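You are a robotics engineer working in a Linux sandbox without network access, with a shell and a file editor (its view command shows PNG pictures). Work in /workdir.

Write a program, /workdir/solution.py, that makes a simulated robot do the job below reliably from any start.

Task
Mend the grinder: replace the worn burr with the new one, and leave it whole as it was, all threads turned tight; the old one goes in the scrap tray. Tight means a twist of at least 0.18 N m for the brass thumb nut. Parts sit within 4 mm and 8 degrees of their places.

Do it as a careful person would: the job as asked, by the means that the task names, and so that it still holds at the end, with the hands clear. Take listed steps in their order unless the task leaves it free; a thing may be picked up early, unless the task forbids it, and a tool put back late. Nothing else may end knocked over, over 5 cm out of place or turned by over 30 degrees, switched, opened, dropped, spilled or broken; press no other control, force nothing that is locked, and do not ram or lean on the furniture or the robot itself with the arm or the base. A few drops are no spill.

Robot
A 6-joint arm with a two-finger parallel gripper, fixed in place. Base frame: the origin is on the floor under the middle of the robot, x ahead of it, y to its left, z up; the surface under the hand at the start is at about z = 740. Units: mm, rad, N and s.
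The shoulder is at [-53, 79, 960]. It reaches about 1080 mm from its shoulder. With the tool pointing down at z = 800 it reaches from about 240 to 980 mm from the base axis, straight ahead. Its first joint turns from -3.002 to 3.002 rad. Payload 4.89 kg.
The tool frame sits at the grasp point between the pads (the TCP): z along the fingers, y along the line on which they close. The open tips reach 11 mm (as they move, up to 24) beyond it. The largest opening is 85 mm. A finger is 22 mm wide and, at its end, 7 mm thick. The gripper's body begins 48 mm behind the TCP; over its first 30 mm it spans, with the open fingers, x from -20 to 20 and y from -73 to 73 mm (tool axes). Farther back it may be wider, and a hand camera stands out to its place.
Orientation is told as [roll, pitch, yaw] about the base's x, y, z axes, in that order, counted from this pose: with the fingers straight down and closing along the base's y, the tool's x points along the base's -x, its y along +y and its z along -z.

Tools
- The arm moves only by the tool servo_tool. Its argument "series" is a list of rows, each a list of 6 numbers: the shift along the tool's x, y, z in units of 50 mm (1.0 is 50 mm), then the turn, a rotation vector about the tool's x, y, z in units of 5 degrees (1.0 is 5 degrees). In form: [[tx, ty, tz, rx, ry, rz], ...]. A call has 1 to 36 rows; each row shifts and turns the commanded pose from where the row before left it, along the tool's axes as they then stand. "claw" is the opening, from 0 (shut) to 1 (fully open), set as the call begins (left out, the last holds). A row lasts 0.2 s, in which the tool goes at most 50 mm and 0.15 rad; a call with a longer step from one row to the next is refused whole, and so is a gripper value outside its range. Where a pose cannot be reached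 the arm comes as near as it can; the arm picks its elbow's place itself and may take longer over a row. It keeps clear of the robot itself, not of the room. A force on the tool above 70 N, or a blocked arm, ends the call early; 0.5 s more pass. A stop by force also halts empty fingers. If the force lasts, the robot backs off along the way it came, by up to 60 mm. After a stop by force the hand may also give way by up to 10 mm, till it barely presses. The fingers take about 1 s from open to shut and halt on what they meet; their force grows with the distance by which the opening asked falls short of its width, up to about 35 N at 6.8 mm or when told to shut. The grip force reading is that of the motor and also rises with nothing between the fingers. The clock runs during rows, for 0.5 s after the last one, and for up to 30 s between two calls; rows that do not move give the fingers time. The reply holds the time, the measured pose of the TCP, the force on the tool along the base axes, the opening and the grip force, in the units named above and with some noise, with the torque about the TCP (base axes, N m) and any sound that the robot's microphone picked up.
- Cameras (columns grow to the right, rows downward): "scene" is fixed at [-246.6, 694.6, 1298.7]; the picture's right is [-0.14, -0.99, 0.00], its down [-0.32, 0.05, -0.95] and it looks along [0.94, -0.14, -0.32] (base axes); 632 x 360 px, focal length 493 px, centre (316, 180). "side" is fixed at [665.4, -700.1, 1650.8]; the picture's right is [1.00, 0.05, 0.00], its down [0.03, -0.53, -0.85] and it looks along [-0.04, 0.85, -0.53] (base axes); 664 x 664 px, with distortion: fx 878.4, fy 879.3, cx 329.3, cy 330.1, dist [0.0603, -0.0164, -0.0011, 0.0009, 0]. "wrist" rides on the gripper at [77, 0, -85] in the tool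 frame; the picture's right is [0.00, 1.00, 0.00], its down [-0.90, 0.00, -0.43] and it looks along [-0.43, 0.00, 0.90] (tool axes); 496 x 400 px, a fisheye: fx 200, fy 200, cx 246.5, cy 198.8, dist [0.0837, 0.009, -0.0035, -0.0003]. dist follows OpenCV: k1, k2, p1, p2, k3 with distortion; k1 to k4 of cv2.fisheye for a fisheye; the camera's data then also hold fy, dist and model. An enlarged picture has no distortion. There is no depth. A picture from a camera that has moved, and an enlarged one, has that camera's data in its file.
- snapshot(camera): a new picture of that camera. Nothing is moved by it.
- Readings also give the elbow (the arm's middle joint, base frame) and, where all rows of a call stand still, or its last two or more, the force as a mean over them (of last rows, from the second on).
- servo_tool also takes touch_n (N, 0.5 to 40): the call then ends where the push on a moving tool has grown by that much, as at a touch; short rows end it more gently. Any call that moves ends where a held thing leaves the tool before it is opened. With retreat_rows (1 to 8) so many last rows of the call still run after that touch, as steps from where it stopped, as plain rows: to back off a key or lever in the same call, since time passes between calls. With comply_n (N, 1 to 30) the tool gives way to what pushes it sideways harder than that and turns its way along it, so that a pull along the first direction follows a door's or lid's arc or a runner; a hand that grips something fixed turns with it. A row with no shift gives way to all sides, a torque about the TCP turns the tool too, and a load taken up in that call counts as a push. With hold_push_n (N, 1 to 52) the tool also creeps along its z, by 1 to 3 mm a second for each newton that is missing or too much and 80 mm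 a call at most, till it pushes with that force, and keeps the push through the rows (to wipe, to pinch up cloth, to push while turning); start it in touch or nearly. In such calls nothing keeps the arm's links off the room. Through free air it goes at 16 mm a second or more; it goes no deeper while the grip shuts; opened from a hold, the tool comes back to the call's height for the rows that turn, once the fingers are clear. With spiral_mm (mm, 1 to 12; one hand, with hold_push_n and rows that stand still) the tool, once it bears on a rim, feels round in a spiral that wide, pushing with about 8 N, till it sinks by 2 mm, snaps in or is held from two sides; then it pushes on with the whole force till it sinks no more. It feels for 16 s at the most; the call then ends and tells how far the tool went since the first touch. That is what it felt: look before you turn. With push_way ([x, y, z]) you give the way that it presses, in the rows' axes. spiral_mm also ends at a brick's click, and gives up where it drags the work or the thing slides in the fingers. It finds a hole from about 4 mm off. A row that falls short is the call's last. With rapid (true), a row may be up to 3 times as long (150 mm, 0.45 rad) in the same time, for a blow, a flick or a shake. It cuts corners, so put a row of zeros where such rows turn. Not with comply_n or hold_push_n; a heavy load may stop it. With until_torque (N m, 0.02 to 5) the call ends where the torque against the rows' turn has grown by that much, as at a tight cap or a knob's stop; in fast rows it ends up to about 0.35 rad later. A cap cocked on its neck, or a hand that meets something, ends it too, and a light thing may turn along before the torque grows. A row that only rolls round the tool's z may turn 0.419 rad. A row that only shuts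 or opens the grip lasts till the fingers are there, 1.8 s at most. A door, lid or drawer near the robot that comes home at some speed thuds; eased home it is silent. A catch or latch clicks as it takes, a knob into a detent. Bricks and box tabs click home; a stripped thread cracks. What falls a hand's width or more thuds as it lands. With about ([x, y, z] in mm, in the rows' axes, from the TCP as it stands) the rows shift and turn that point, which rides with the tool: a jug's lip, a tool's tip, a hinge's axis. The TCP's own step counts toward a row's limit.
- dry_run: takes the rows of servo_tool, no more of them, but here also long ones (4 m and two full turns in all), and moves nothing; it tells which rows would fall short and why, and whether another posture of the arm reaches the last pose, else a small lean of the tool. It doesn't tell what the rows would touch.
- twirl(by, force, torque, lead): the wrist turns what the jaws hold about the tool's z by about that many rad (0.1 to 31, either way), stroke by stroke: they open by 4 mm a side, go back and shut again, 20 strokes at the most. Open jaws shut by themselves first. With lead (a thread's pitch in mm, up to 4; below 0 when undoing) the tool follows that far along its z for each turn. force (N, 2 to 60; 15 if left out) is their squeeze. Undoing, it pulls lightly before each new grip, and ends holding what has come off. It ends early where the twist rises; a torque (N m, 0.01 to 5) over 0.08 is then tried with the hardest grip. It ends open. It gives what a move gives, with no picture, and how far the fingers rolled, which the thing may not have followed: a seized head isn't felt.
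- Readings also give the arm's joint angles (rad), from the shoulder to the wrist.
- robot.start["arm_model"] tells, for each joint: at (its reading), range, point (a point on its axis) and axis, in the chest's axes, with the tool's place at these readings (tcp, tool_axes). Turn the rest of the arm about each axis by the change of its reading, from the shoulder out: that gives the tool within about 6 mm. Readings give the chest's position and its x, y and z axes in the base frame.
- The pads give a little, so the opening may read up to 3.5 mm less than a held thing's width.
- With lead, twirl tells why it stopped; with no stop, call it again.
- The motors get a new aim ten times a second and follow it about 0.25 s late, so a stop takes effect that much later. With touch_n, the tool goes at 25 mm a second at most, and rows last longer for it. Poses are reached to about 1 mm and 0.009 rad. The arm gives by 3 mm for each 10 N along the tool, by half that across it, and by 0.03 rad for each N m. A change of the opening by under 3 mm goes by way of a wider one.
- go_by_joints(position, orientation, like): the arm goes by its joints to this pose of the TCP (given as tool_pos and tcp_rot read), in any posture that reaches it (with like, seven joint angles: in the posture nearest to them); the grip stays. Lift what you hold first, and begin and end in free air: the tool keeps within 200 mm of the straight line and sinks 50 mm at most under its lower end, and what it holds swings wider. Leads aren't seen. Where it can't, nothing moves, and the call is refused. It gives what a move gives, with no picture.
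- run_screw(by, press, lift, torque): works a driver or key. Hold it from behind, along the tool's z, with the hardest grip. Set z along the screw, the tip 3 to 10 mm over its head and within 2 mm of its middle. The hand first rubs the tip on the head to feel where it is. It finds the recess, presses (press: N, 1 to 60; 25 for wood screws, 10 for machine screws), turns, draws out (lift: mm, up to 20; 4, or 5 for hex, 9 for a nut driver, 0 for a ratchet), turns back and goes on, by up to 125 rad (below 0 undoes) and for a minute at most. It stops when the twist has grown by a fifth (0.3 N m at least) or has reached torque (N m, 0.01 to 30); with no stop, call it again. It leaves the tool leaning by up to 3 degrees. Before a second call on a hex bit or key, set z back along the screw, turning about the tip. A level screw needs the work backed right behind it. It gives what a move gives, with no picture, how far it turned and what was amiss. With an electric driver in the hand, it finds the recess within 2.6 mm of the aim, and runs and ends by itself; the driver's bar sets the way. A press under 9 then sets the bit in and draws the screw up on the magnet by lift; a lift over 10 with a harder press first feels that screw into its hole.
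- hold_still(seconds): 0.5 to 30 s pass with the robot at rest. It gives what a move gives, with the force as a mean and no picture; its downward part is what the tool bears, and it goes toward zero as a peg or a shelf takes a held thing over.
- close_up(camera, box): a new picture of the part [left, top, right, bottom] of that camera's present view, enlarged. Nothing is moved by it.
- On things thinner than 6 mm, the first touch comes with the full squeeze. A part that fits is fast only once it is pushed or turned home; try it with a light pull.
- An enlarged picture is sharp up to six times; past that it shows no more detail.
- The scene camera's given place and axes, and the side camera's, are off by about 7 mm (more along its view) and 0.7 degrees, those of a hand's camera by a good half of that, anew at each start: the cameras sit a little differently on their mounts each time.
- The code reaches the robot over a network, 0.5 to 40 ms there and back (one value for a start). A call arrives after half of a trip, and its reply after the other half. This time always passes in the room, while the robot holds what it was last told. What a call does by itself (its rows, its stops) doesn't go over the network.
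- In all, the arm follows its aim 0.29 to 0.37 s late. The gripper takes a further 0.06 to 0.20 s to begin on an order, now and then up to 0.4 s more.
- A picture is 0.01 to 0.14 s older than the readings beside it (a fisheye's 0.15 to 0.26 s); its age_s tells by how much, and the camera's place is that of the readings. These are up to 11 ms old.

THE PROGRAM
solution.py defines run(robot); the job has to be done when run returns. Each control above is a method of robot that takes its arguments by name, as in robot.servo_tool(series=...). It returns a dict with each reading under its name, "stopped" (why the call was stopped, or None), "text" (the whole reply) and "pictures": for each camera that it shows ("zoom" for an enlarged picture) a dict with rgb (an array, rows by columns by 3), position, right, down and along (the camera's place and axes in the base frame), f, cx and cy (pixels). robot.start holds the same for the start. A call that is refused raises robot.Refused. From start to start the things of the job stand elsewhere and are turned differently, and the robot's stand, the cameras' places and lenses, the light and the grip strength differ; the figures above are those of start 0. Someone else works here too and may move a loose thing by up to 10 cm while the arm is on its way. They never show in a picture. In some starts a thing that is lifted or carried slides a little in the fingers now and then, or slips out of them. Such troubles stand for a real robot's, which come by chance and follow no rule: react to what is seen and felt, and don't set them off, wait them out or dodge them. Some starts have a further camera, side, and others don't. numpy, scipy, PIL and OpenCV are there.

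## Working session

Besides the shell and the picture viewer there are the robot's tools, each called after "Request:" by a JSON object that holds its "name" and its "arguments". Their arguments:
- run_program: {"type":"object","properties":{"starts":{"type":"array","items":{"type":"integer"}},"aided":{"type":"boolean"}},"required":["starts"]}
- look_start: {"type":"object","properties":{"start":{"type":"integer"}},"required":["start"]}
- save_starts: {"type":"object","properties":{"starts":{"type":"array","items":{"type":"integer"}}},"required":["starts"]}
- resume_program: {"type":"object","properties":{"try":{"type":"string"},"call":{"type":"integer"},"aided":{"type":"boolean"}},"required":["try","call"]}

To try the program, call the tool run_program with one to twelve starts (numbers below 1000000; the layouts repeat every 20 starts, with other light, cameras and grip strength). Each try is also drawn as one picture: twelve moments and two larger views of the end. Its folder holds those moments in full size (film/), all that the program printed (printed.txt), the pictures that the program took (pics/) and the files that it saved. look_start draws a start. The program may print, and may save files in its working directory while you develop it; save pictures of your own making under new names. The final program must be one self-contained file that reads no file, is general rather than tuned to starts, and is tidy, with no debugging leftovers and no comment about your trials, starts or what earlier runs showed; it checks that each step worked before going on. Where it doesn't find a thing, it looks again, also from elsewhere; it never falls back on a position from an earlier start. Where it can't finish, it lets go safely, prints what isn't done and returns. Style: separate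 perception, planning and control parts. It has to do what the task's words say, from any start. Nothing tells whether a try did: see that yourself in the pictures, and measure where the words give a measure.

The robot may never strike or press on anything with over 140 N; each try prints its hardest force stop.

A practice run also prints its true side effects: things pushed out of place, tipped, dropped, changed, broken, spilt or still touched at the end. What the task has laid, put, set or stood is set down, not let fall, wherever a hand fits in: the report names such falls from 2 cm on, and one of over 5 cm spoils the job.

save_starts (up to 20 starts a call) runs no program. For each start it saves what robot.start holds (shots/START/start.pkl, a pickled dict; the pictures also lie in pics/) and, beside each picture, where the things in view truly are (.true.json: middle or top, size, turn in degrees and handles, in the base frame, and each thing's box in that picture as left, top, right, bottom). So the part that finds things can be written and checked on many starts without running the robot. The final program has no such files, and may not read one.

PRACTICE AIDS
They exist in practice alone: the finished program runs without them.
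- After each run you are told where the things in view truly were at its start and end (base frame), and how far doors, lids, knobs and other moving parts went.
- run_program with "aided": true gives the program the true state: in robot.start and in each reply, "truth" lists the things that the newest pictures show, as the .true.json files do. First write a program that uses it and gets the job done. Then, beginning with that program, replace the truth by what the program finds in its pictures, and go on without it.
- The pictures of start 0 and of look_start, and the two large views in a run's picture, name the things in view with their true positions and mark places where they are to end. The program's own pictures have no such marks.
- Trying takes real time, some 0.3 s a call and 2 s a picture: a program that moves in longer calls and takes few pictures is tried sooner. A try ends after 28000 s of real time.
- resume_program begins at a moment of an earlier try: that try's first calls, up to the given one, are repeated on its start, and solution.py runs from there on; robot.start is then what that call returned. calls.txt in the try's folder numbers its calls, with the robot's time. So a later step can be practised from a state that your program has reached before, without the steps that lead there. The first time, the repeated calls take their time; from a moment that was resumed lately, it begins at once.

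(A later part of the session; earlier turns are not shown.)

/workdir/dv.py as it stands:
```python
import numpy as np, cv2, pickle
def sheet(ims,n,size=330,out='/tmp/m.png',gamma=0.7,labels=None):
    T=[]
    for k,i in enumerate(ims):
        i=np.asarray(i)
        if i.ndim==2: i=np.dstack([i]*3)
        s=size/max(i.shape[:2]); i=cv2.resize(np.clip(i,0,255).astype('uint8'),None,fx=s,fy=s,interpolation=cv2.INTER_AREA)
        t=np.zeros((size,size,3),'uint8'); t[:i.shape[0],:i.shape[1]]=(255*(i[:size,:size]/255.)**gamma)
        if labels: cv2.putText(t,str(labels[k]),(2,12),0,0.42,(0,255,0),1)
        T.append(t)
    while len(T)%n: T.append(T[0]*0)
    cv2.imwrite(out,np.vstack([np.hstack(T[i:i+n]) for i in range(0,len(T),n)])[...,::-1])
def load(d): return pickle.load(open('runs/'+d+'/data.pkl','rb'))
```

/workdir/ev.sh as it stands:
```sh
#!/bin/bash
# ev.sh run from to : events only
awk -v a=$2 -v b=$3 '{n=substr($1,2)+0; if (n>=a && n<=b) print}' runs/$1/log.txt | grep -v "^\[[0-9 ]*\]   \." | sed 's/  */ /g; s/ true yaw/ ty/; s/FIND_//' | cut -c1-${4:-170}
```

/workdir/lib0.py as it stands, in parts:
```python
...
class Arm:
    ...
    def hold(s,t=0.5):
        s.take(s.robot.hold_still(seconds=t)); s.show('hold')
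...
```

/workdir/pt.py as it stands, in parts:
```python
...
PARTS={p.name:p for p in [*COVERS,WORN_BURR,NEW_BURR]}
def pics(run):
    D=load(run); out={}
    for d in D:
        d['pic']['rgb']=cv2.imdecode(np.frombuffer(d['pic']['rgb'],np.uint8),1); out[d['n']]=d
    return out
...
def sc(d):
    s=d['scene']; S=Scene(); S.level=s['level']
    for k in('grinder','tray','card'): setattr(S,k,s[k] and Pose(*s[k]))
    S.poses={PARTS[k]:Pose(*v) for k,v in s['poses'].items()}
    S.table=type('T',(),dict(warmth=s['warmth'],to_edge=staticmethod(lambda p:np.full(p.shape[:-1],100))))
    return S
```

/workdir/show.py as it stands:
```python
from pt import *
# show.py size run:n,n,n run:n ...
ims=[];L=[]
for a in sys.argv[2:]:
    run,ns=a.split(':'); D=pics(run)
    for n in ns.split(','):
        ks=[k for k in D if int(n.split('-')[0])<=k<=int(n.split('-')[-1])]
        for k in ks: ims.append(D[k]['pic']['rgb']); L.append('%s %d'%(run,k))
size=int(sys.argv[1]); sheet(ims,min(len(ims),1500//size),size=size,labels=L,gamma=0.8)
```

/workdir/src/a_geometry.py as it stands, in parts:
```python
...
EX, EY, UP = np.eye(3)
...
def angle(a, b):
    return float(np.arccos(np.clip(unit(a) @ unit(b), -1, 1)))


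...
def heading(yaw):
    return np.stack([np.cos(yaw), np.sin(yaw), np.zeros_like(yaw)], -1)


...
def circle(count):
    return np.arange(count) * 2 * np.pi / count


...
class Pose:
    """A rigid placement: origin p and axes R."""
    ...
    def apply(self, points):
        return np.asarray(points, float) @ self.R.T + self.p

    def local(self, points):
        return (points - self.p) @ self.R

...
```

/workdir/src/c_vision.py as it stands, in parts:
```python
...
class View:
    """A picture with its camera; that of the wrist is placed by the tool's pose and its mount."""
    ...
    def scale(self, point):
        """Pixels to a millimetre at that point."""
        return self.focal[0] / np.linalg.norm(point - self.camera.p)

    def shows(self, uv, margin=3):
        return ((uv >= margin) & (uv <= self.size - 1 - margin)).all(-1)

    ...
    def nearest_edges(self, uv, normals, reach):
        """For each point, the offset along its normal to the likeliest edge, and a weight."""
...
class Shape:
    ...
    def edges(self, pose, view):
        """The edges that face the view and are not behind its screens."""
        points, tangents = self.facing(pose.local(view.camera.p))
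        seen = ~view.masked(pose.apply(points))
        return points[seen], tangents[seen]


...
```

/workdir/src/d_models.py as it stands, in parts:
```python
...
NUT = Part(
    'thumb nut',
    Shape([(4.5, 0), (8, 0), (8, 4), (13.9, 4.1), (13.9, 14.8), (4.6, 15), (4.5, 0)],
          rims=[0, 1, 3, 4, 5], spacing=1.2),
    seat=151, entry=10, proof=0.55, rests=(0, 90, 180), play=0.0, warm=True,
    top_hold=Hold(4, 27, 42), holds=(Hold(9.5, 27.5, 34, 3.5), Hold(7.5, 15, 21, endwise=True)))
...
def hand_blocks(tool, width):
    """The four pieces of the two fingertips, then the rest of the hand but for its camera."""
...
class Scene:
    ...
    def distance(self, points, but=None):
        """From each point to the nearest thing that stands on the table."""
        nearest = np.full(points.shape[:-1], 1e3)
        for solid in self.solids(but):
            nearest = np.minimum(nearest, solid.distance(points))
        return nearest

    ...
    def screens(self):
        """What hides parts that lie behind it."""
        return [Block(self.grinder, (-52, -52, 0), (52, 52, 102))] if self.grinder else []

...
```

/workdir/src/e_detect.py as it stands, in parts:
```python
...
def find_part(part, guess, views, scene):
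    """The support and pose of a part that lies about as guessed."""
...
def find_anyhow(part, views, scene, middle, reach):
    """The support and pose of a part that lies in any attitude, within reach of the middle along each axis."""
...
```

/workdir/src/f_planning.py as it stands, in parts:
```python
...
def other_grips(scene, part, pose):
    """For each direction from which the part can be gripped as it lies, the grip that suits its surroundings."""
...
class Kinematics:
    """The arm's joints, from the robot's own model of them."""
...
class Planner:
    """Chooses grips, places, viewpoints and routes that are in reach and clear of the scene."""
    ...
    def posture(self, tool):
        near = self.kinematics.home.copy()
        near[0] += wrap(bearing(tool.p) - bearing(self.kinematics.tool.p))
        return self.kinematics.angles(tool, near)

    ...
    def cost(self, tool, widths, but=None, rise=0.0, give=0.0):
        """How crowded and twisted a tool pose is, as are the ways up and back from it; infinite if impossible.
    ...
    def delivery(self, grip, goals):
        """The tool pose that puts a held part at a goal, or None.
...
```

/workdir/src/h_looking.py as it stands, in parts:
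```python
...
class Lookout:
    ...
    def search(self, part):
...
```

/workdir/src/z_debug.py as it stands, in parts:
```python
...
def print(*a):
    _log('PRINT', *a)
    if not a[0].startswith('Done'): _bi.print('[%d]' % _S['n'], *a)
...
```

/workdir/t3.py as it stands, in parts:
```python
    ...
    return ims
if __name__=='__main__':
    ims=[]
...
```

```bash
cd /workdir && ./ev.sh 027_start123 135 290 175; echo; ./ev.sh 027_start120 335 534 175
```

```text
[139 509] DROP thumb nut foot 170 over table, in grinder frame [ 28.72 5.09 170.35]
[140 511] PRINT Trying again: dropped by the harness.
[150 532] ANYHOW thumb nut v4 at [ 0. 0. 144.] reach 62 q 0.73 G[ 29. 5. 127.] [678.88 333.85 859.95] yaw 0.1 tilt 0.4 ERR [-0.08 -0.11 0.45] ty 40.0 tilt 1 (@150)
[159 568] ANYHOW thumb nut v4 at [ 29. 5. 127.] reach 9 q 0.87 G[ 29. 5. 128.] [678.66 333.59 860.77] yaw 0.1 tilt 2.0 ERR [-0.51 -0.2 1.26] ty 40.0 tilt 1 (@159)
[159 568] PICKUP thumb nut top ('[678.05 334.35 888.46] yaw 150.9 tilt 178.0', 27, 'choice', 0)
[165 598] DROP thumb nut foot 90 over table, in grinder frame [113.14 19.39 90.05]
[166 599] PRINT Trying again: dropped by the harness.
[176 622] ANYHOW thumb nut v4 at [113. 19. 16.] reach 20 q 0.00 GNone None 
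[178 637] STRANGE_SPOTS [array([751., 210.])]
[186 658] ANYHOW thumb nut v4 at [167. -35. 16.] reach 20 q 0.78 G[164. -33. 14.] [750.09 220.63 753.95] yaw 2.7 tilt 90.1 ERR [-0.56 0.14 0.94] ty -178.0 tilt 90 (@186)
[186 658] PICKUP thumb nut top None
[186 658] PICKUP thumb nut any ('[750.33 215.48 769.73] yaw -87.3 tilt 150.1', 27.5, 'choice', 1)
[193 697] IN_HAND thumb nut q 0.87 slid [ 0.85 0.14 -1.17] tipped 0.0 spin 0.0 ERR [ 0.27 -0.03 2.5 ] ty 101.0 tilt 95 (@193)
[194 700] BRING thumb nut height 769.0
[201 710] PART thumb nut v2 q 0.71 [782.09 269.81 754.14] yaw 89.8 tilt 90.0 ERR [-0.41 -0.16 1.14] ty 90.0 tilt 90 (@201)
[201 710] PICKUP thumb nut top None
[201 710] PICKUP thumb nut any ('[774.58 268.69 777.37] yaw -90.2 tilt 177.2', 15, 'choice', 1)
[208 733] IN_HAND thumb nut q 0.83 slid [-0.56 0.22 1.13] tipped 0.0 spin 0.0 ERR [ 0.08 -0.73 1.01] ty 90.0 tilt 90 (@208)
[209 736] BRING thumb nut height 778.5
[216 747] PART thumb nut v2 q 0.87 [781.57 269.97 754.14] yaw 90.2 tilt 90.0 ERR [ 0.07 -0.06 1.14] ty 90.0 tilt 90 (@216)
[216 747] PICKUP thumb nut top None
[216 747] PICKUP thumb nut any ('[774.07 269.94 777.4 ] yaw -89.8 tilt 180.0', 15, 'choice', 1)
[223 770] IN_HAND thumb nut q 0.82 slid [-0.83 0.2 1.53] tipped 0.0 spin 0.0 ERR [-0.05 1.08 -0.39] ty 91.0 tilt 90 (@223)
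[224 773] BRING thumb nut height 778.9
[231 785] PART thumb nut v2 q 0.83 [781.46 269.45 754.14] yaw 90.5 tilt 90.0 ERR [-0.04 0.39 1.14] ty 90.0 tilt 90 (@231)
[231 785] PICKUP thumb nut top None
[231 785] PICKUP thumb nut any ('[773.96 269.35 777.4 ] yaw -89.5 tilt 179.9', 15, 'choice', 1)
[238 809] IN_HAND thumb nut q 0.85 slid [-0.25 0.17 1.34] tipped 0.0 spin 0.0 ERR [0.03 0.25 0.3 ] ty 91.0 tilt 90 (@238)
[239 811] BRING thumb nut height 778.7
[246 822] PART thumb nut v2 q 0.82 [780.78 270.03 754.14] yaw 90.1 tilt 90.0 ERR [-0.72 0.01 1.14] ty 90.0 tilt 90 (@246)
[246 822] PICKUP thumb nut top None
[246 822] PICKUP thumb nut any ('[773.28 269.97 777.4 ] yaw -89.9 tilt 179.9', 15, 'choice', 1)
[253 846] IN_HAND thumb nut q 0.86 slid [-0.27 0.13 2.75] tipped 0.0 spin 0.0 ERR [-0.05 0.47 -0.61] ty 90.0 tilt 90 (@253)
[254 849] BRING thumb nut height 780.2
[261 860] PART thumb nut v2 q 0.66 [780.94 268.67 754.14] yaw 90.0 tilt 90.0 ERR [-0.56 -0.32 1.14] ty 90.0 tilt 90 (@261)
[261 860] PICKUP thumb nut top None
[261 860] PICKUP thumb nut any ('[773.44 268.68 777.4 ] yaw -90.0 tilt 180.0', 15, 'choice', 1)
[268 884] IN_HAND thumb nut q 0.84 slid [-1.26 0.14 1.13] tipped 0.0 spin 0.0 ERR [-0.29 0.71 -0.58] ty 89.0 tilt 90 (@268)
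[269 887] BRING thumb nut height 778.5
[276 898] PART thumb nut v2 q 0.72 [781.58 269.19 754.14] yaw 90.4 tilt 90.0 ERR [0.08 0.14 1.14] ty 90.0 tilt 90 (@276)
[276 898] PICKUP thumb nut top None
[276 898] PICKUP thumb nut any ('[774.08 269.1 777.4 ] yaw -89.6 tilt 179.9', 15, 'choice', 1)
[283 923] IN_HAND thumb nut q 0.84 slid [-0.09 0.2 0.42] tipped 0.0 spin 0.0 ERR [-0.6 0.9 0.02] ty 91.0 tilt 90 (@283)
[284 925] BRING thumb nut height 777.8
[286 929] PRINT Stopped: 12 attempts have failed. Not done: take off the thumb nut; take off the auger; put the worn burr in the scrap tray; fit the new burr; fit the auger; f

[336 1099] PART auger v2 q 0.90 [529.51 516.01 740.1 ] yaw 73.8 tilt 0.0 ERR [0.51 0.01 0.1 ] ty 14.0 tilt 0 (@336)
[336 1099] PICKUP auger top ('[529.51 516.01 766.15] yaw -166.2 tilt 180.0', 21.4, 'choice', 0)
[342 1115] PRINT Trying again: the part slipped out of the fingers.
[352 1137] ANYHOW auger v4 at [ 0. 0. 142.] reach 62 q 0.36 G[ 18. -34. 132.] [679.49 425.38 871.34] yaw 16.4 tilt 80.8 ERR [138.05 -91.37 126.3 ] ty 54.0 tilt 0 (@352)
[354 1154] STRANGE_SPOTS [array([544., 510.]), array([564., 314.])]
[362 1174] ANYHOW auger v4 at [-140. -65. 14.] reach 18 q 0.88 G[-144. -67. 6.] [540.02 511.48 740.53] yaw 54.4 tilt 0.1 ERR [0.02 0.48 0.53] ty 54.0 tilt 0 (@362)
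[366 1191] PART new burr v2 q 0.81 [689.8 456.95 855.1 ] yaw 14.9 tilt 0.0 ERR [-0.2 -0.05 0.1 ] ty -145.0 tilt 0 (@366)
[370 1198] PART auger v2 q 0.76 [540.31 511.77 740.1 ] yaw 54.2 tilt 0.0 ERR [0.31 0.77 0.1 ] ty 54.0 tilt 0 (@370)
[370 1198] PICKUP auger top ('[540.31 511.77 766.15] yaw 174.2 tilt 180.0', 21.4, 'choice', 0)
[376 1214] DROP auger foot 164 over table, in grinder frame [-27.8 -13.9 164.25]
[377 1215] PRINT Trying again: dropped by the harness.
[387 1236] ANYHOW auger v4 at [ 0. 0. 142.] reach 62 q 0.38 G[ 18. -34. 132.] [679.14 425.33 871.08] yaw 16.0 tilt 80.1 ERR [ 369.71 -459.41 126.11] ty -73.0 tilt 0 (@380)
[389 1254] STRANGE_SPOTS [array([560., 316.])]
[397 1274] ANYHOW auger v4 at [ 8. -191. 14.] reach 18 q 0.28 G[ 15. -195. 20.] [566.58 311.6 759.23] yaw 53.7 tilt 82.4 ERR [ 253.96 -571.15 14.02] ty -73.0 tilt 0 (@380)
[406 1308] ANYHOW auger v4 at [ 0. -95. 14.] reach 62 q 0.41 G[-46. -67. 20.] [613.71 437.84 757.9 ] yaw 47.1 tilt 64.0 ERR [ 301.86 -437.39 14.53] ty -73.0 tilt 0 (@380)
[415 1341] ANYHOW auger v4 at [95. 0. 14.] reach 62 q 0.38 G[64. 31. 25.] [760.26 429.75 762.12] yaw 44.6 tilt 62.9 ERR [ 448.3 -445.66 18.86] ty -73.0 tilt 0 (@380)
[424 1373] ANYHOW auger v4 at [-95. -0. 14.] reach 62 q 0.47 G[-64. -35. 28.] [615.78 481.12 765.29] yaw 21.0 tilt 65.1 ERR [ 311.67 -401.69 21.82] ty -73.0 tilt 0 (@380)
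[433 1406] ANYHOW auger v4 at [-64. -35. 28.] reach 8 q 0.59 G[-65. -22. 16.] [623.83 490.37 754.45] yaw 30.2 tilt 73.0 ERR [ 319.89 -392.68 10.21] ty -73.0 tilt 0 (@380)
[437 1424] PART new burr v2 q 0.85 [689.83 456.5 855.1 ] yaw 14.9 tilt 0.0 ERR [-0.17 -0.5 0.1 ] ty -145.0 tilt 0 (@437)
[441 1433] PART auger v2 q 0.51 [632.17 498.37 754.45] yaw 31.5 tilt 73.0 ERR [ 328.32 -384.59 10.21] ty -73.0 tilt 0 (@380)
[447 1450] ANYHOW auger v3 at [-65. -22. 14.] reach 18 q 0.62 G[-68. -20. 24.] [623.68 494.39 762.47] yaw 12.5 tilt 72.6 ERR [ 319.73 -388.66 18.27] ty -73.0 tilt 0 (@380)
[447 1450] PICKUP auger top None
[447 1450] PICKUP auger top None
[447 1450] PICKUP auger any ('[621.65 496.42 778.36] yaw 135.0 tilt 162.6', 22, 'choice', 1)
[452 1486] PRINT Trying again: the fingers missed the auger.
[457 1498] PART auger v2 q 0.42 [629.43 498.4 762.47] yaw 11.6 tilt 72.6 ERR [ 325.41 -384.71 18.27] ty -73.0 tilt 0 (@380)
[463 1515] ANYHOW auger v3 at [-68. -20. 14.] reach 18 q 0.62 G[-64. -29. 12.] [619.9 485.2 750.51] yaw 42.6 tilt 72.0 ERR [ 315.94 -397.84 6.36] ty -73.0 tilt 0 (@380)
[467 1528] PART new burr v2 q 0.77 [690.04 456.74 855.1 ] yaw 14.9 tilt 0.0 ERR [ 0.04 -0.26 0.1 ] ty -145.0 tilt 0 (@467)
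[471 1536] PART auger v2 q 0.56 [629.68 487.76 752.93] yaw 44.3 tilt 76.9 ERR [ 325.81 -395.37 8.29] ty -73.0 tilt 0 (@380)
[471 1536] PICKUP auger top None
[471 1536] PICKUP auger top None
[471 1536] PICKUP auger any ('[619.9 497.58 770.03] yaw 134.9 tilt 156.9', 22, 'choice', 1)
[477 1562] PRINT Trying again: the fingers missed the auger.
[482 1573] PART auger v2 q 0.48 [620.22 483.26 752.93] yaw 44.1 tilt 76.9 ERR [ 316.33 -399.89 8.29] ty -73.0 tilt 0 (@380)
[488 1588] ANYHOW auger v3 at [-58. -20. 14.] reach 18 q 0.56 G[-65. -3. 33.] [637.15 504.23 770.88] yaw 49.6 tilt 69.9 ERR [ 333.14 -378.75 26.94] ty -73.0 tilt 0 (@380)
[488 1588] PICKUP auger top None
[488 1588] PICKUP auger top None
[488 1588] PICKUP auger any ('[631.93 509.45 785.24] yaw 135.0 tilt 159.9', 22, 'choice', 1)
[493 1614] PRINT Trying again: the fingers missed the auger.
[498 1626] PART auger v2 q 0.59 [638.66 509.44 776.28] yaw 44.9 tilt 79.2 ERR [ 334.82 -373.74 31.41] ty -73.0 tilt 0 (@380)
[498 1626] PICKUP auger top None
[498 1626] PICKUP auger top None
[498 1626] PICKUP auger any ('[636.16 511.95 790.95] yaw 134.9 tilt 159.2', 22, 'choice', 1)
[504 1649] PRINT Trying again: the fingers missed the auger.
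[509 1657] PART auger v2 q 0.00 None 
[515 1671] ANYHOW auger v3 at [-67. 1. 14.] reach 18 q 0.73 G[-65. 21. 16.] [654.4 521.37 754.29] yaw 6.5 tilt 72.2 ERR [ 350.44 -361.67 10.13] ty -73.0 tilt 0 (@380)
[519 1681] PART new burr v2 q 0.81 [689.84 456.77 855.1 ] yaw 14.9 tilt 0.0 ERR [-0.16 -0.23 0.1 ] ty -145.0 tilt 0 (@519)
[523 1690] PART auger v2 q 0.44 [666.92 527.25 754.29] yaw 6.8 tilt 72.2 ERR [ 362.99 -355.77 10.13] ty -73.0 tilt 0 (@380)
[527 1700] ANYHOW auger v2 at [-65. 21. 14.] reach 18 q 0.69 G[-62. 26. 26.] [660. 522.62 763.95] yaw 18.9 tilt 71.3 ERR [ 356.03 -360.38 19.88] ty -73.0 tilt 0 (@380)
[527 1700] PICKUP auger top None
[527 1700] PICKUP auger top None
[527 1700] PICKUP auger any ('[655.35 533.07 776.68] yaw 135.3 tilt 156.2', 22, 'choice', 1)
[532 1721] PRINT Trying again: the fingers missed the auger.
[532 1721] PRINT Stopped: 12 attempts have failed. Not done: fit the auger; fit the thumb nut; fit the ring carrier; fit the hopper; fit the lid.
```

```bash
cd /workdir && cat t22.py; cat samp.py; python3 show.py 300 027_start123:214-216 027_start120:433,431,429,427,441,445,447,515
```

```text
# righting of a part on its side on the open table, by direction and distance
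from pt import *
st=pickle.load(open('shots/0/start.pkl','rb')); S=Scene(); S.grinder=Pose((0,900,740)); pl=Planner(S,Kinematics(st))
part=NUT
for r in (480,800):
    out=[]
    for way in np.arange(0,360,45):
        spot=heading(0.3)*r+UP*740
        pose=part.resting(turn(UP*(0.3+np.radians(way)))@turn(EY*np.pi/2),spot); S.poses={part:pose}
        goals=partial(rest_goals,[heading(0.3)*640+UP*740],0.0)
        plan=pl.pickup(part,other_grips(S,part,pose),[goals])
        if not plan: out.append('%d NONE'%way); continue
        tool,hold,goals=plan; g=Grip(part,hold,tool.inverse()@pose); d=pl.delivery(g,goals); P=d@g.pose
        out.append('%d p%.0f>p%.0f t%.0f g%.0f'%(way,np.degrees(angle(tool.axis,-UP)),np.degrees(angle(d.axis,-UP)),np.degrees(P.tilt),part.extent(P)[0]-740))
    print(r,out,flush=True)
from pt import *
def samples(pat='024_*'):
    for f in sorted(glob.glob('runs/%s/samples.pkl'%pat)):
        run=f.split('/')[1]; D=pics(run)
        for s in pickle.load(open(f,'rb')):
            def V(d):
                T=Pose(d['p'],d['R']); return View(d['pic'],T,Pose(*d['mount']),hand_blocks(T,d['w'])+sc(d).screens())
            far=[V(D[k]) for k in D if s['n0']<k<=s['n1'] and D[k]['tag']=='close_up']
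            near=[V(D[k]) for k in D if s['n1']<k<=s['n2']]
            ks=[k for k in D if s['n0']<k<=s['n2']]
            S=sc(D[ks[-1]]); part=PARTS[s['part']]; S.poses.pop(part,None)
            yield run,part,S,far,near,np.array(s['truth']['centre'],float),s['truth']['tilt']
```

View /tmp/m.png

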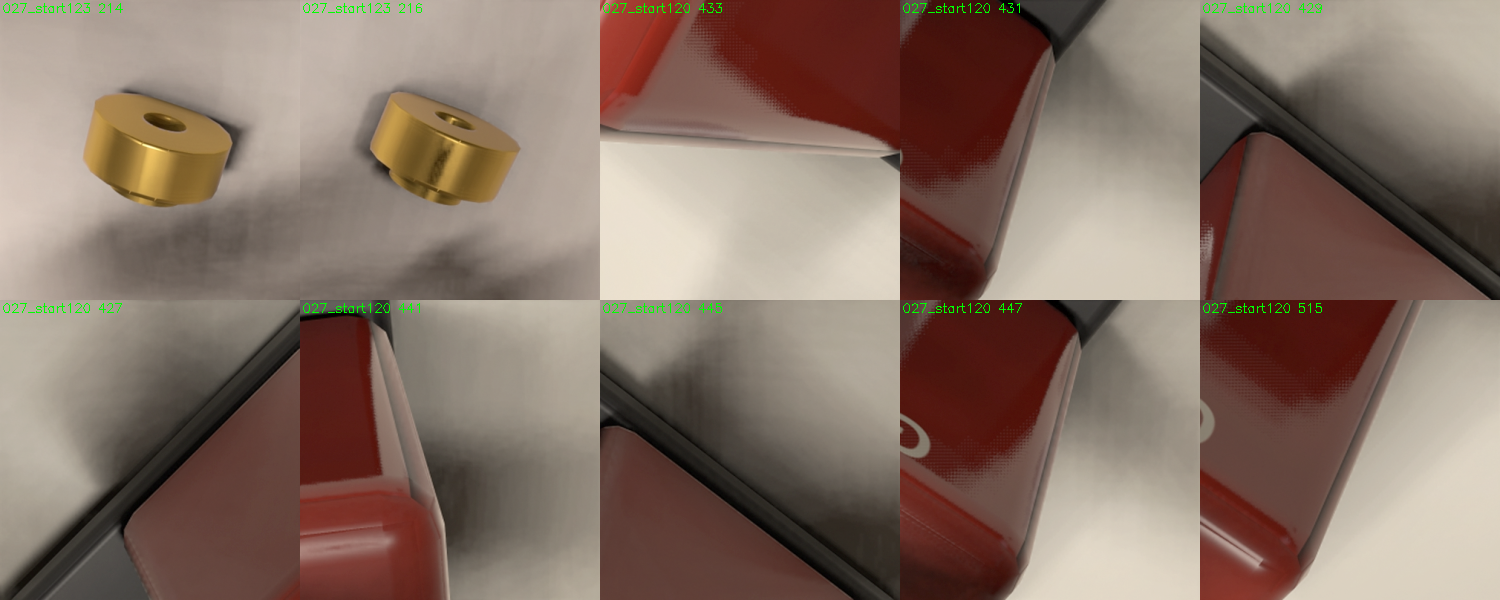

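```bash
cd /workdir && cat > t26.py <<'E'
from pt import *
D=pics('027_start123'); d=D[216]; S=sc(d)
st=pickle.load(open('shots/3/start.pkl','rb')); pl=Planner(S,Kinematics(st))
pose=S.poses[NUT]; print(pose.p,pose.axis, S.grinder.local(pose.p), S.grinder.p)
spots=[np.array([774,269,S.level]),np.array([560,200,S.level])]
goals=partial(rest_goals,spots,0.0)
t=time.time()
grips=list(other_grips(S,NUT,pose)); print(len(grips),time.time()-t)
n=0
for g in grips:
    s=next(goals(g),[np.inf])[0]
    if np.isfinite(s):
        tool=g.tool(pose); c=pl.cost(tool,g.widths,NUT,60)
        pts,m=map(np.concatenate,zip(*map(hand_points,g.widths))); P=tool.apply(pts)
        print('w',g.hold.width,'pitch %.0f'%np.degrees(angle(tool.axis,-UP)),'cam z %.2f'%tool.R[2,0],'y z %.2f'%tool.R[2,1],'strain %.1f cost %.1f'%(s,c),'table %.1f scene %.1f'%((P[:,2]-m).min()-S.level,(S.distance(P,NUT)-m).min()),'posture',pl.posture(tool) is not None, 'deliv',np.isfinite(c) and pl.delivery(g,goals) is not None)
E
python3 t26.py
```

```text
[781.38 270.34 754.14] [-1.  0.  0.] [147.2   30.08  13.9 ] [654.28 350.45 740.24]
212 8.651861906051636
w 27.5 pitch 60 cam z -0.87 y z -0.00 strain 5.3 cost inf table -24.9 scene -50.5 posture True deliv False
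w 27.5 pitch 61 cam z -0.84 y z -0.26 strain 5.3 cost inf table -25.6 scene -49.4 posture True deliv False
w 27.5 pitch 61 cam z -0.84 y z 0.26 strain 5.3 cost inf table -25.6 scene -35.0 posture True deliv False
w 27.5 pitch 50 cam z -0.77 y z -0.00 strain 9.0 cost inf table -0.9 scene -36.1 posture True deliv False
w 27.5 pitch 52 cam z -0.74 y z -0.26 strain 9.0 cost inf table -2.8 scene -44.8 posture True deliv False
w 27.5 pitch 56 cam z -0.66 y z -0.50 strain 9.0 cost inf table -5.7 scene -48.1 posture True deliv False
w 27.5 pitch 63 cam z -0.54 y z -0.71 strain 9.0 cost inf table -21.7 scene -52.3 posture True deliv False
w 27.5 pitch 63 cam z -0.54 y z 0.71 strain 9.0 cost inf table -21.7 scene -10.1 posture True deliv False
w 27.5 pitch 56 cam z -0.66 y z 0.50 strain 9.0 cost inf table -5.7 scene -9.0 posture True deliv False
w 27.5 pitch 52 cam z -0.74 y z 0.26 strain 9.0 cost inf table -2.8 scene -21.5 posture True deliv False
w 27.5 pitch 40 cam z -0.64 y z -0.00 strain 13.9 cost inf table 2.5 scene -29.7 posture True deliv False
w 27.5 pitch 42 cam z -0.62 y z -0.26 strain 13.9 cost inf table 2.1 scene -35.2 posture True deliv False
w 27.5 pitch 48 cam z -0.56 y z -0.50 strain 13.9 cost inf table -1.5 scene -41.4 posture True deliv False
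w 27.5 pitch 57 cam z -0.45 y z -0.71 strain 13.9 cost inf table -15.3 scene -51.1 posture True deliv False
w 27.5 pitch 57 cam z -0.45 y z 0.71 strain 13.9 cost inf table -15.3 scene -6.8 posture True deliv False
w 27.5 pitch 48 cam z -0.56 y z 0.50 strain 13.9 cost inf table -1.5 scene -7.2 posture True deliv False
w 27.5 pitch 42 cam z -0.62 y z 0.26 strain 13.9 cost inf table 2.1 scene -10.8 posture True deliv False
w 27.5 pitch 30 cam z -0.50 y z -0.00 strain 20.0 cost inf table 3.6 scene -20.3 posture True deliv False
w 27.5 pitch 33 cam z -0.48 y z -0.26 strain 20.0 cost inf table 2.2 scene -30.5 posture True deliv False
w 27.5 pitch 41 cam z -0.43 y z -0.50 strain 20.0 cost inf table -1.3 scene -39.1 posture True deliv False
w 27.5 pitch 52 cam z -0.35 y z -0.71 strain 20.0 cost inf table -9.8 scene -53.0 posture True deliv False
w 27.5 pitch 52 cam z -0.35 y z 0.71 strain 20.0 cost inf table -9.8 scene -7.5 posture True deliv False
w 27.5 pitch 41 cam z -0.43 y z 0.50 strain 20.0 cost inf table -1.3 scene -7.5 posture True deliv False
w 27.5 pitch 33 cam z -0.48 y z 0.26 strain 20.0 cost inf table 2.2 scene -7.0 posture True deliv False
w 27.5 pitch 20 cam z -0.34 y z -0.00 strain 32.1 cost inf table 4.9 scene -16.9 posture True deliv False
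w 27.5 pitch 25 cam z -0.33 y z -0.26 strain 32.1 cost inf table 1.8 scene -29.2 posture True deliv False
w 27.5 pitch 36 cam z -0.30 y z -0.50 strain 32.1 cost inf table -1.0 scene -38.5 posture True deliv False
w 27.5 pitch 48 cam z -0.24 y z -0.71 strain 32.1 cost inf table -5.6 scene -53.6 posture True deliv False
w 27.5 pitch 62 cam z -0.17 y z -0.87 strain 32.1 cost inf table -27.8 scene -55.8 posture True deliv False
w 27.5 pitch 62 cam z -0.17 y z 0.87 strain 32.1 cost inf table -27.8 scene -7.2 posture True deliv False
w 27.5 pitch 48 cam z -0.24 y z 0.71 strain 32.1 cost inf table -5.6 scene -7.6 posture True deliv False
w 27.5 pitch 36 cam z -0.30 y z 0.50 strain 32.1 cost inf table -1.0 scene -7.0 posture True deliv False
w 27.5 pitch 25 cam z -0.33 y z 0.26 strain 32.1 cost inf table 1.8 scene -7.0 posture True deliv False
w 27.5 pitch 10 cam z -0.17 y z -0.00 strain 56.5 cost inf table 2.9 scene -16.7 posture True deliv False
w 27.5 pitch 18 cam z -0.17 y z -0.26 strain 56.5 cost inf table 1.1 scene -26.3 posture True deliv False
w 27.5 pitch 31 cam z -0.15 y z -0.50 strain 56.5 cost inf table -0.7 scene -35.9 posture True deliv False
w 27.5 pitch 46 cam z -0.12 y z -0.71 strain 56.5 cost inf table -5.3 scene -50.8 posture True deliv False
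w 27.5 pitch 61 cam z -0.09 y z -0.87 strain 56.5 cost inf table -25.4 scene -52.7 posture True deliv False
w 27.5 pitch 61 cam z -0.09 y z 0.87 strain 56.5 cost inf table -25.4 scene -7.5 posture True deliv False
w 27.5 pitch 46 cam z -0.12 y z 0.71 strain 56.5 cost inf table -5.3 scene -7.3 posture True deliv False
w 27.5 pitch 31 cam z -0.15 y z 0.50 strain 56.5 cost inf table -0.7 scene -6.9 posture True deliv False
w 27.5 pitch 18 cam z -0.17 y z 0.26 strain 56.5 cost inf table 1.1 scene -7.0 posture True deliv False
w 27.5 pitch 61 cam z 0.09 y z -0.87 strain 56.5 cost inf table -26.8 scene -7.5 posture False deliv False
w 27.5 pitch 46 cam z 0.12 y z -0.71 strain 56.5 cost inf table -7.2 scene -7.5 posture False deliv False
w 27.5 pitch 31 cam z 0.15 y z -0.50 strain 56.5 cost inf table -3.1 scene -7.5 posture False deliv False
w 27.5 pitch 18 cam z 0.17 y z -0.26 strain 56.5 cost inf table 1.1 scene -7.0 posture False deliv False
w 27.5 pitch 10 cam z 0.17 y z 0.00 strain 56.5 cost inf table 2.9 scene -2.5 posture False deliv False
w 27.5 pitch 18 cam z 0.17 y z 0.26 strain 56.5 cost inf table 1.1 scene -4.5 posture False deliv False
w 27.5 pitch 31 cam z 0.15 y z 0.50 strain 56.5 cost inf table -3.1 scene -19.8 posture True deliv False
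w 27.5 pitch 46 cam z 0.12 y z 0.71 strain 56.5 cost inf table -7.2 scene -31.1 posture True deliv False
w 27.5 pitch 61 cam z 0.09 y z 0.87 strain 56.5 cost inf table -26.8 scene -32.8 posture True deliv False
w 27.5 pitch 62 cam z 0.17 y z -0.87 strain 32.1 cost inf table -30.5 scene -7.5 posture True deliv False
w 27.5 pitch 48 cam z 0.24 y z -0.71 strain 32.1 cost inf table -9.4 scene -7.4 posture False deliv False
w 27.5 pitch 36 cam z 0.30 y z -0.50 strain 32.1 cost inf table -5.8 scene -7.0 posture False deliv False
w 27.5 pitch 25 cam z 0.33 y z -0.26 strain 32.1 cost inf table 1.8 scene -7.0 posture False deliv False
w 27.5 pitch 20 cam z 0.34 y z 0.00 strain 32.1 cost inf table 4.9 scene -9.5 posture False deliv False
w 27.5 pitch 25 cam z 0.33 y z 0.26 strain 32.1 cost inf table 1.8 scene -14.5 posture False deliv False
w 27.5 pitch 36 cam z 0.30 y z 0.50 strain 32.1 cost inf table -5.8 scene -32.5 posture False deliv False
w 27.5 pitch 48 cam z 0.24 y z 0.71 strain 32.1 cost inf table -9.4 scene -44.2 posture True deliv False
w 27.5 pitch 62 cam z 0.17 y z 0.87 strain 32.1 cost inf table -30.5 scene -45.8 posture True deliv False
w 27.5 pitch 52 cam z 0.35 y z -0.71 strain 20.0 cost inf table -15.5 scene -7.4 posture True deliv False
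w 27.5 pitch 41 cam z 0.43 y z -0.50 strain 20.0 cost inf table -8.3 scene -7.4 posture True deliv False
w 27.5 pitch 33 cam z 0.48 y z -0.26 strain 20.0 cost inf table 2.2 scene -7.0 posture False deliv False
w 27.5 pitch 30 cam z 0.50 y z 0.00 strain 20.0 cost inf table 3.6 scene -20.3 posture False deliv False
w 27.5 pitch 33 cam z 0.48 y z 0.26 strain 20.0 cost inf table 2.2 scene -23.5 posture False deliv False
w 27.5 pitch 41 cam z 0.43 y z 0.50 strain 20.0 cost inf table -8.3 scene -42.2 posture False deliv False
w 27.5 pitch 52 cam z 0.35 y z 0.71 strain 20.0 cost inf table -15.5 scene -53.1 posture False deliv False
w 27.5 pitch 57 cam z 0.45 y z -0.71 strain 13.9 cost inf table -22.6 scene -7.9 posture True deliv False
w 27.5 pitch 48 cam z 0.56 y z -0.50 strain 13.9 cost inf table -10.4 scene -7.4 posture True deliv False
w 27.5 pitch 42 cam z 0.62 y z -0.26 strain 13.9 cost inf table 2.1 scene -10.8 posture False deliv False
w 27.5 pitch 40 cam z 0.64 y z 0.00 strain 13.9 cost inf table 2.5 scene -29.7 posture False deliv False
w 27.5 pitch 42 cam z 0.62 y z 0.26 strain 13.9 cost inf table 2.1 scene -33.4 posture False deliv False
w 27.5 pitch 48 cam z 0.56 y z 0.50 strain 13.9 cost inf table -10.4 scene -50.3 posture False deliv False
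w 27.5 pitch 57 cam z 0.45 y z 0.71 strain 13.9 cost inf table -22.6 scene -50.7 posture False deliv False
w 27.5 pitch 63 cam z 0.54 y z -0.71 strain 9.0 cost inf table -30.4 scene -8.5 posture True deliv False
w 27.5 pitch 56 cam z 0.66 y z -0.50 strain 9.0 cost inf table -12.6 scene -19.5 posture True deliv False
w 27.5 pitch 52 cam z 0.74 y z -0.26 strain 9.0 cost inf table 2.2 scene -21.5 posture True deliv False
w 27.5 pitch 50 cam z 0.77 y z 0.00 strain 9.0 cost inf table 4.8 scene -37.8 posture False deliv False
w 27.5 pitch 52 cam z 0.74 y z 0.26 strain 9.0 cost inf table 2.2 scene -44.8 posture False deliv False
w 27.5 pitch 56 cam z 0.66 y z 0.50 strain 9.0 cost inf table -12.6 scene -50.0 posture False deliv False
w 27.5 pitch 63 cam z 0.54 y z 0.71 strain 9.0 cost inf table -30.4 scene -53.4 posture True deliv False
w 27.5 pitch 61 cam z 0.84 y z -0.26 strain 5.3 cost inf table 2.5 scene -35.0 posture True deliv False
w 27.5 pitch 60 cam z 0.87 y z 0.00 strain 5.3 cost inf table 4.8 scene -50.5 posture False deliv False
w 27.5 pitch 61 cam z 0.84 y z 0.26 strain 5.3 cost inf table 2.5 scene -50.9 posture False deliv False
```

```bash
cd /workdir && cat > t27.py <<'E'
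from pt import *
import re,os
def marks(shape,pose,views):
    out=[]
    for view in views:
        points,tangents=shape.edges(pose,view)
        uv,normals=view.normals(pose.apply(points),tangents@pose.R.T)
        offset,weight=view.nearest_edges(uv,normals,2.5)
        slack=max(1.2,0.35*view.scale(pose.p)); s=view.shows(uv)
        out.append(((weight*(np.abs(offset)<slack))[s],normals[s]))
    return out
def balanced(M,power):
    tot=n=0
    for m,N in M:
        if not len(m): continue
        w=1/((N@N.T)**power).sum(1); tot+=(w*m).sum()/w.sum()*len(m); n+=len(m)
    return tot/max(n,30)
def binned(M):
    tot=n=0
    for m,N in M:
        if not len(m): continue
        W=(N@heading(circle(8)[:4])[:,:2].T)**8
        tot+=((m@W)/(W.sum(0)+1)).mean()*len(m); n+=len(m)
    return tot/max(n,30)
def views_of(D,n,k):
    ks=[x for x in sorted(D) if x<=n][-k:]
    return [View(D[x]['pic'],Pose(D[x]['p'],D[x]['R']),Pose(*D[x]['mount']),hand_blocks(Pose(D[x]['p'],D[x]['R']),D[x]['w'])+sc(D[x]).screens()) for x in ks]
def cases(pats):
  for run in sorted(os.listdir('runs')):
    if not any(re.match(p,run) for p in pats): continue
    D=pics(run)
    for l in open('runs/%s/log.txt'%run):
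        m=re.match(r'\[(\d+) \d+\] FIND_(PART|ANYHOW) (.*?) v(\d) (?:at \[(.*?)\] reach (\d+) )?q (\S+)(.*)',l)
        if not m: continue
        n=int(m[1]); part=PARTS[m[3]]; V=views_of(D,n,int(m[4])); S=sc(D[n])
        e=re.search(r'ERR \[(.*?)\]',m[8]); err=np.linalg.norm([float(x) for x in e[1].split()]) if e else 999
        yield run,n,m[2],part,V,S,m[5] and S.grinder.apply([float(x) for x in m[5].split()]),m[6] and float(m[6]),float(m[7]),err
if __name__=='__main__':
  out=[]
  for run,n,kind,part,V,S,mid,reach,q0,err in cases(sys.argv[2:]):
    if kind=='PART': q,pose=find_part(part,S.poses[part],V,S)
    else:
        S.missing=part; z=S.grinder.local(mid)[2]
        rz=reach if reach<15 else (z-108 if z>100 else z)
        q,pose=find_anyhow(part,V,S,mid,np.array([reach,reach,rz]))
    if pose is None: continue
    M=marks(part.shape,pose,V)
    out.append((run,n,kind,part.name,reach,err,np.degrees(pose.tilt),q0,q,balanced(M,8),binned(M),(pose.p,pose.R),[len(m) for m,_ in M]))
  pickle.dump(out,open(sys.argv[1],'wb'))
E
export OMP_NUM_THREADS=1; (timeout 560 python3 t27.py /tmp/a.pkl '027_start12[0-3]' & timeout 560 python3 t27.py /tmp/b.pkl '027_start12[4-7]' ; wait); ls -la /tmp/a.pkl /tmp/b.pkl
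```

```text
-rw-r--r-- 1 agent agent 43260 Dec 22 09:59 /tmp/a.pkl
-rw-r--r-- 1 agent agent 55260 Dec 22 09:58 /tmp/b.pkl
```

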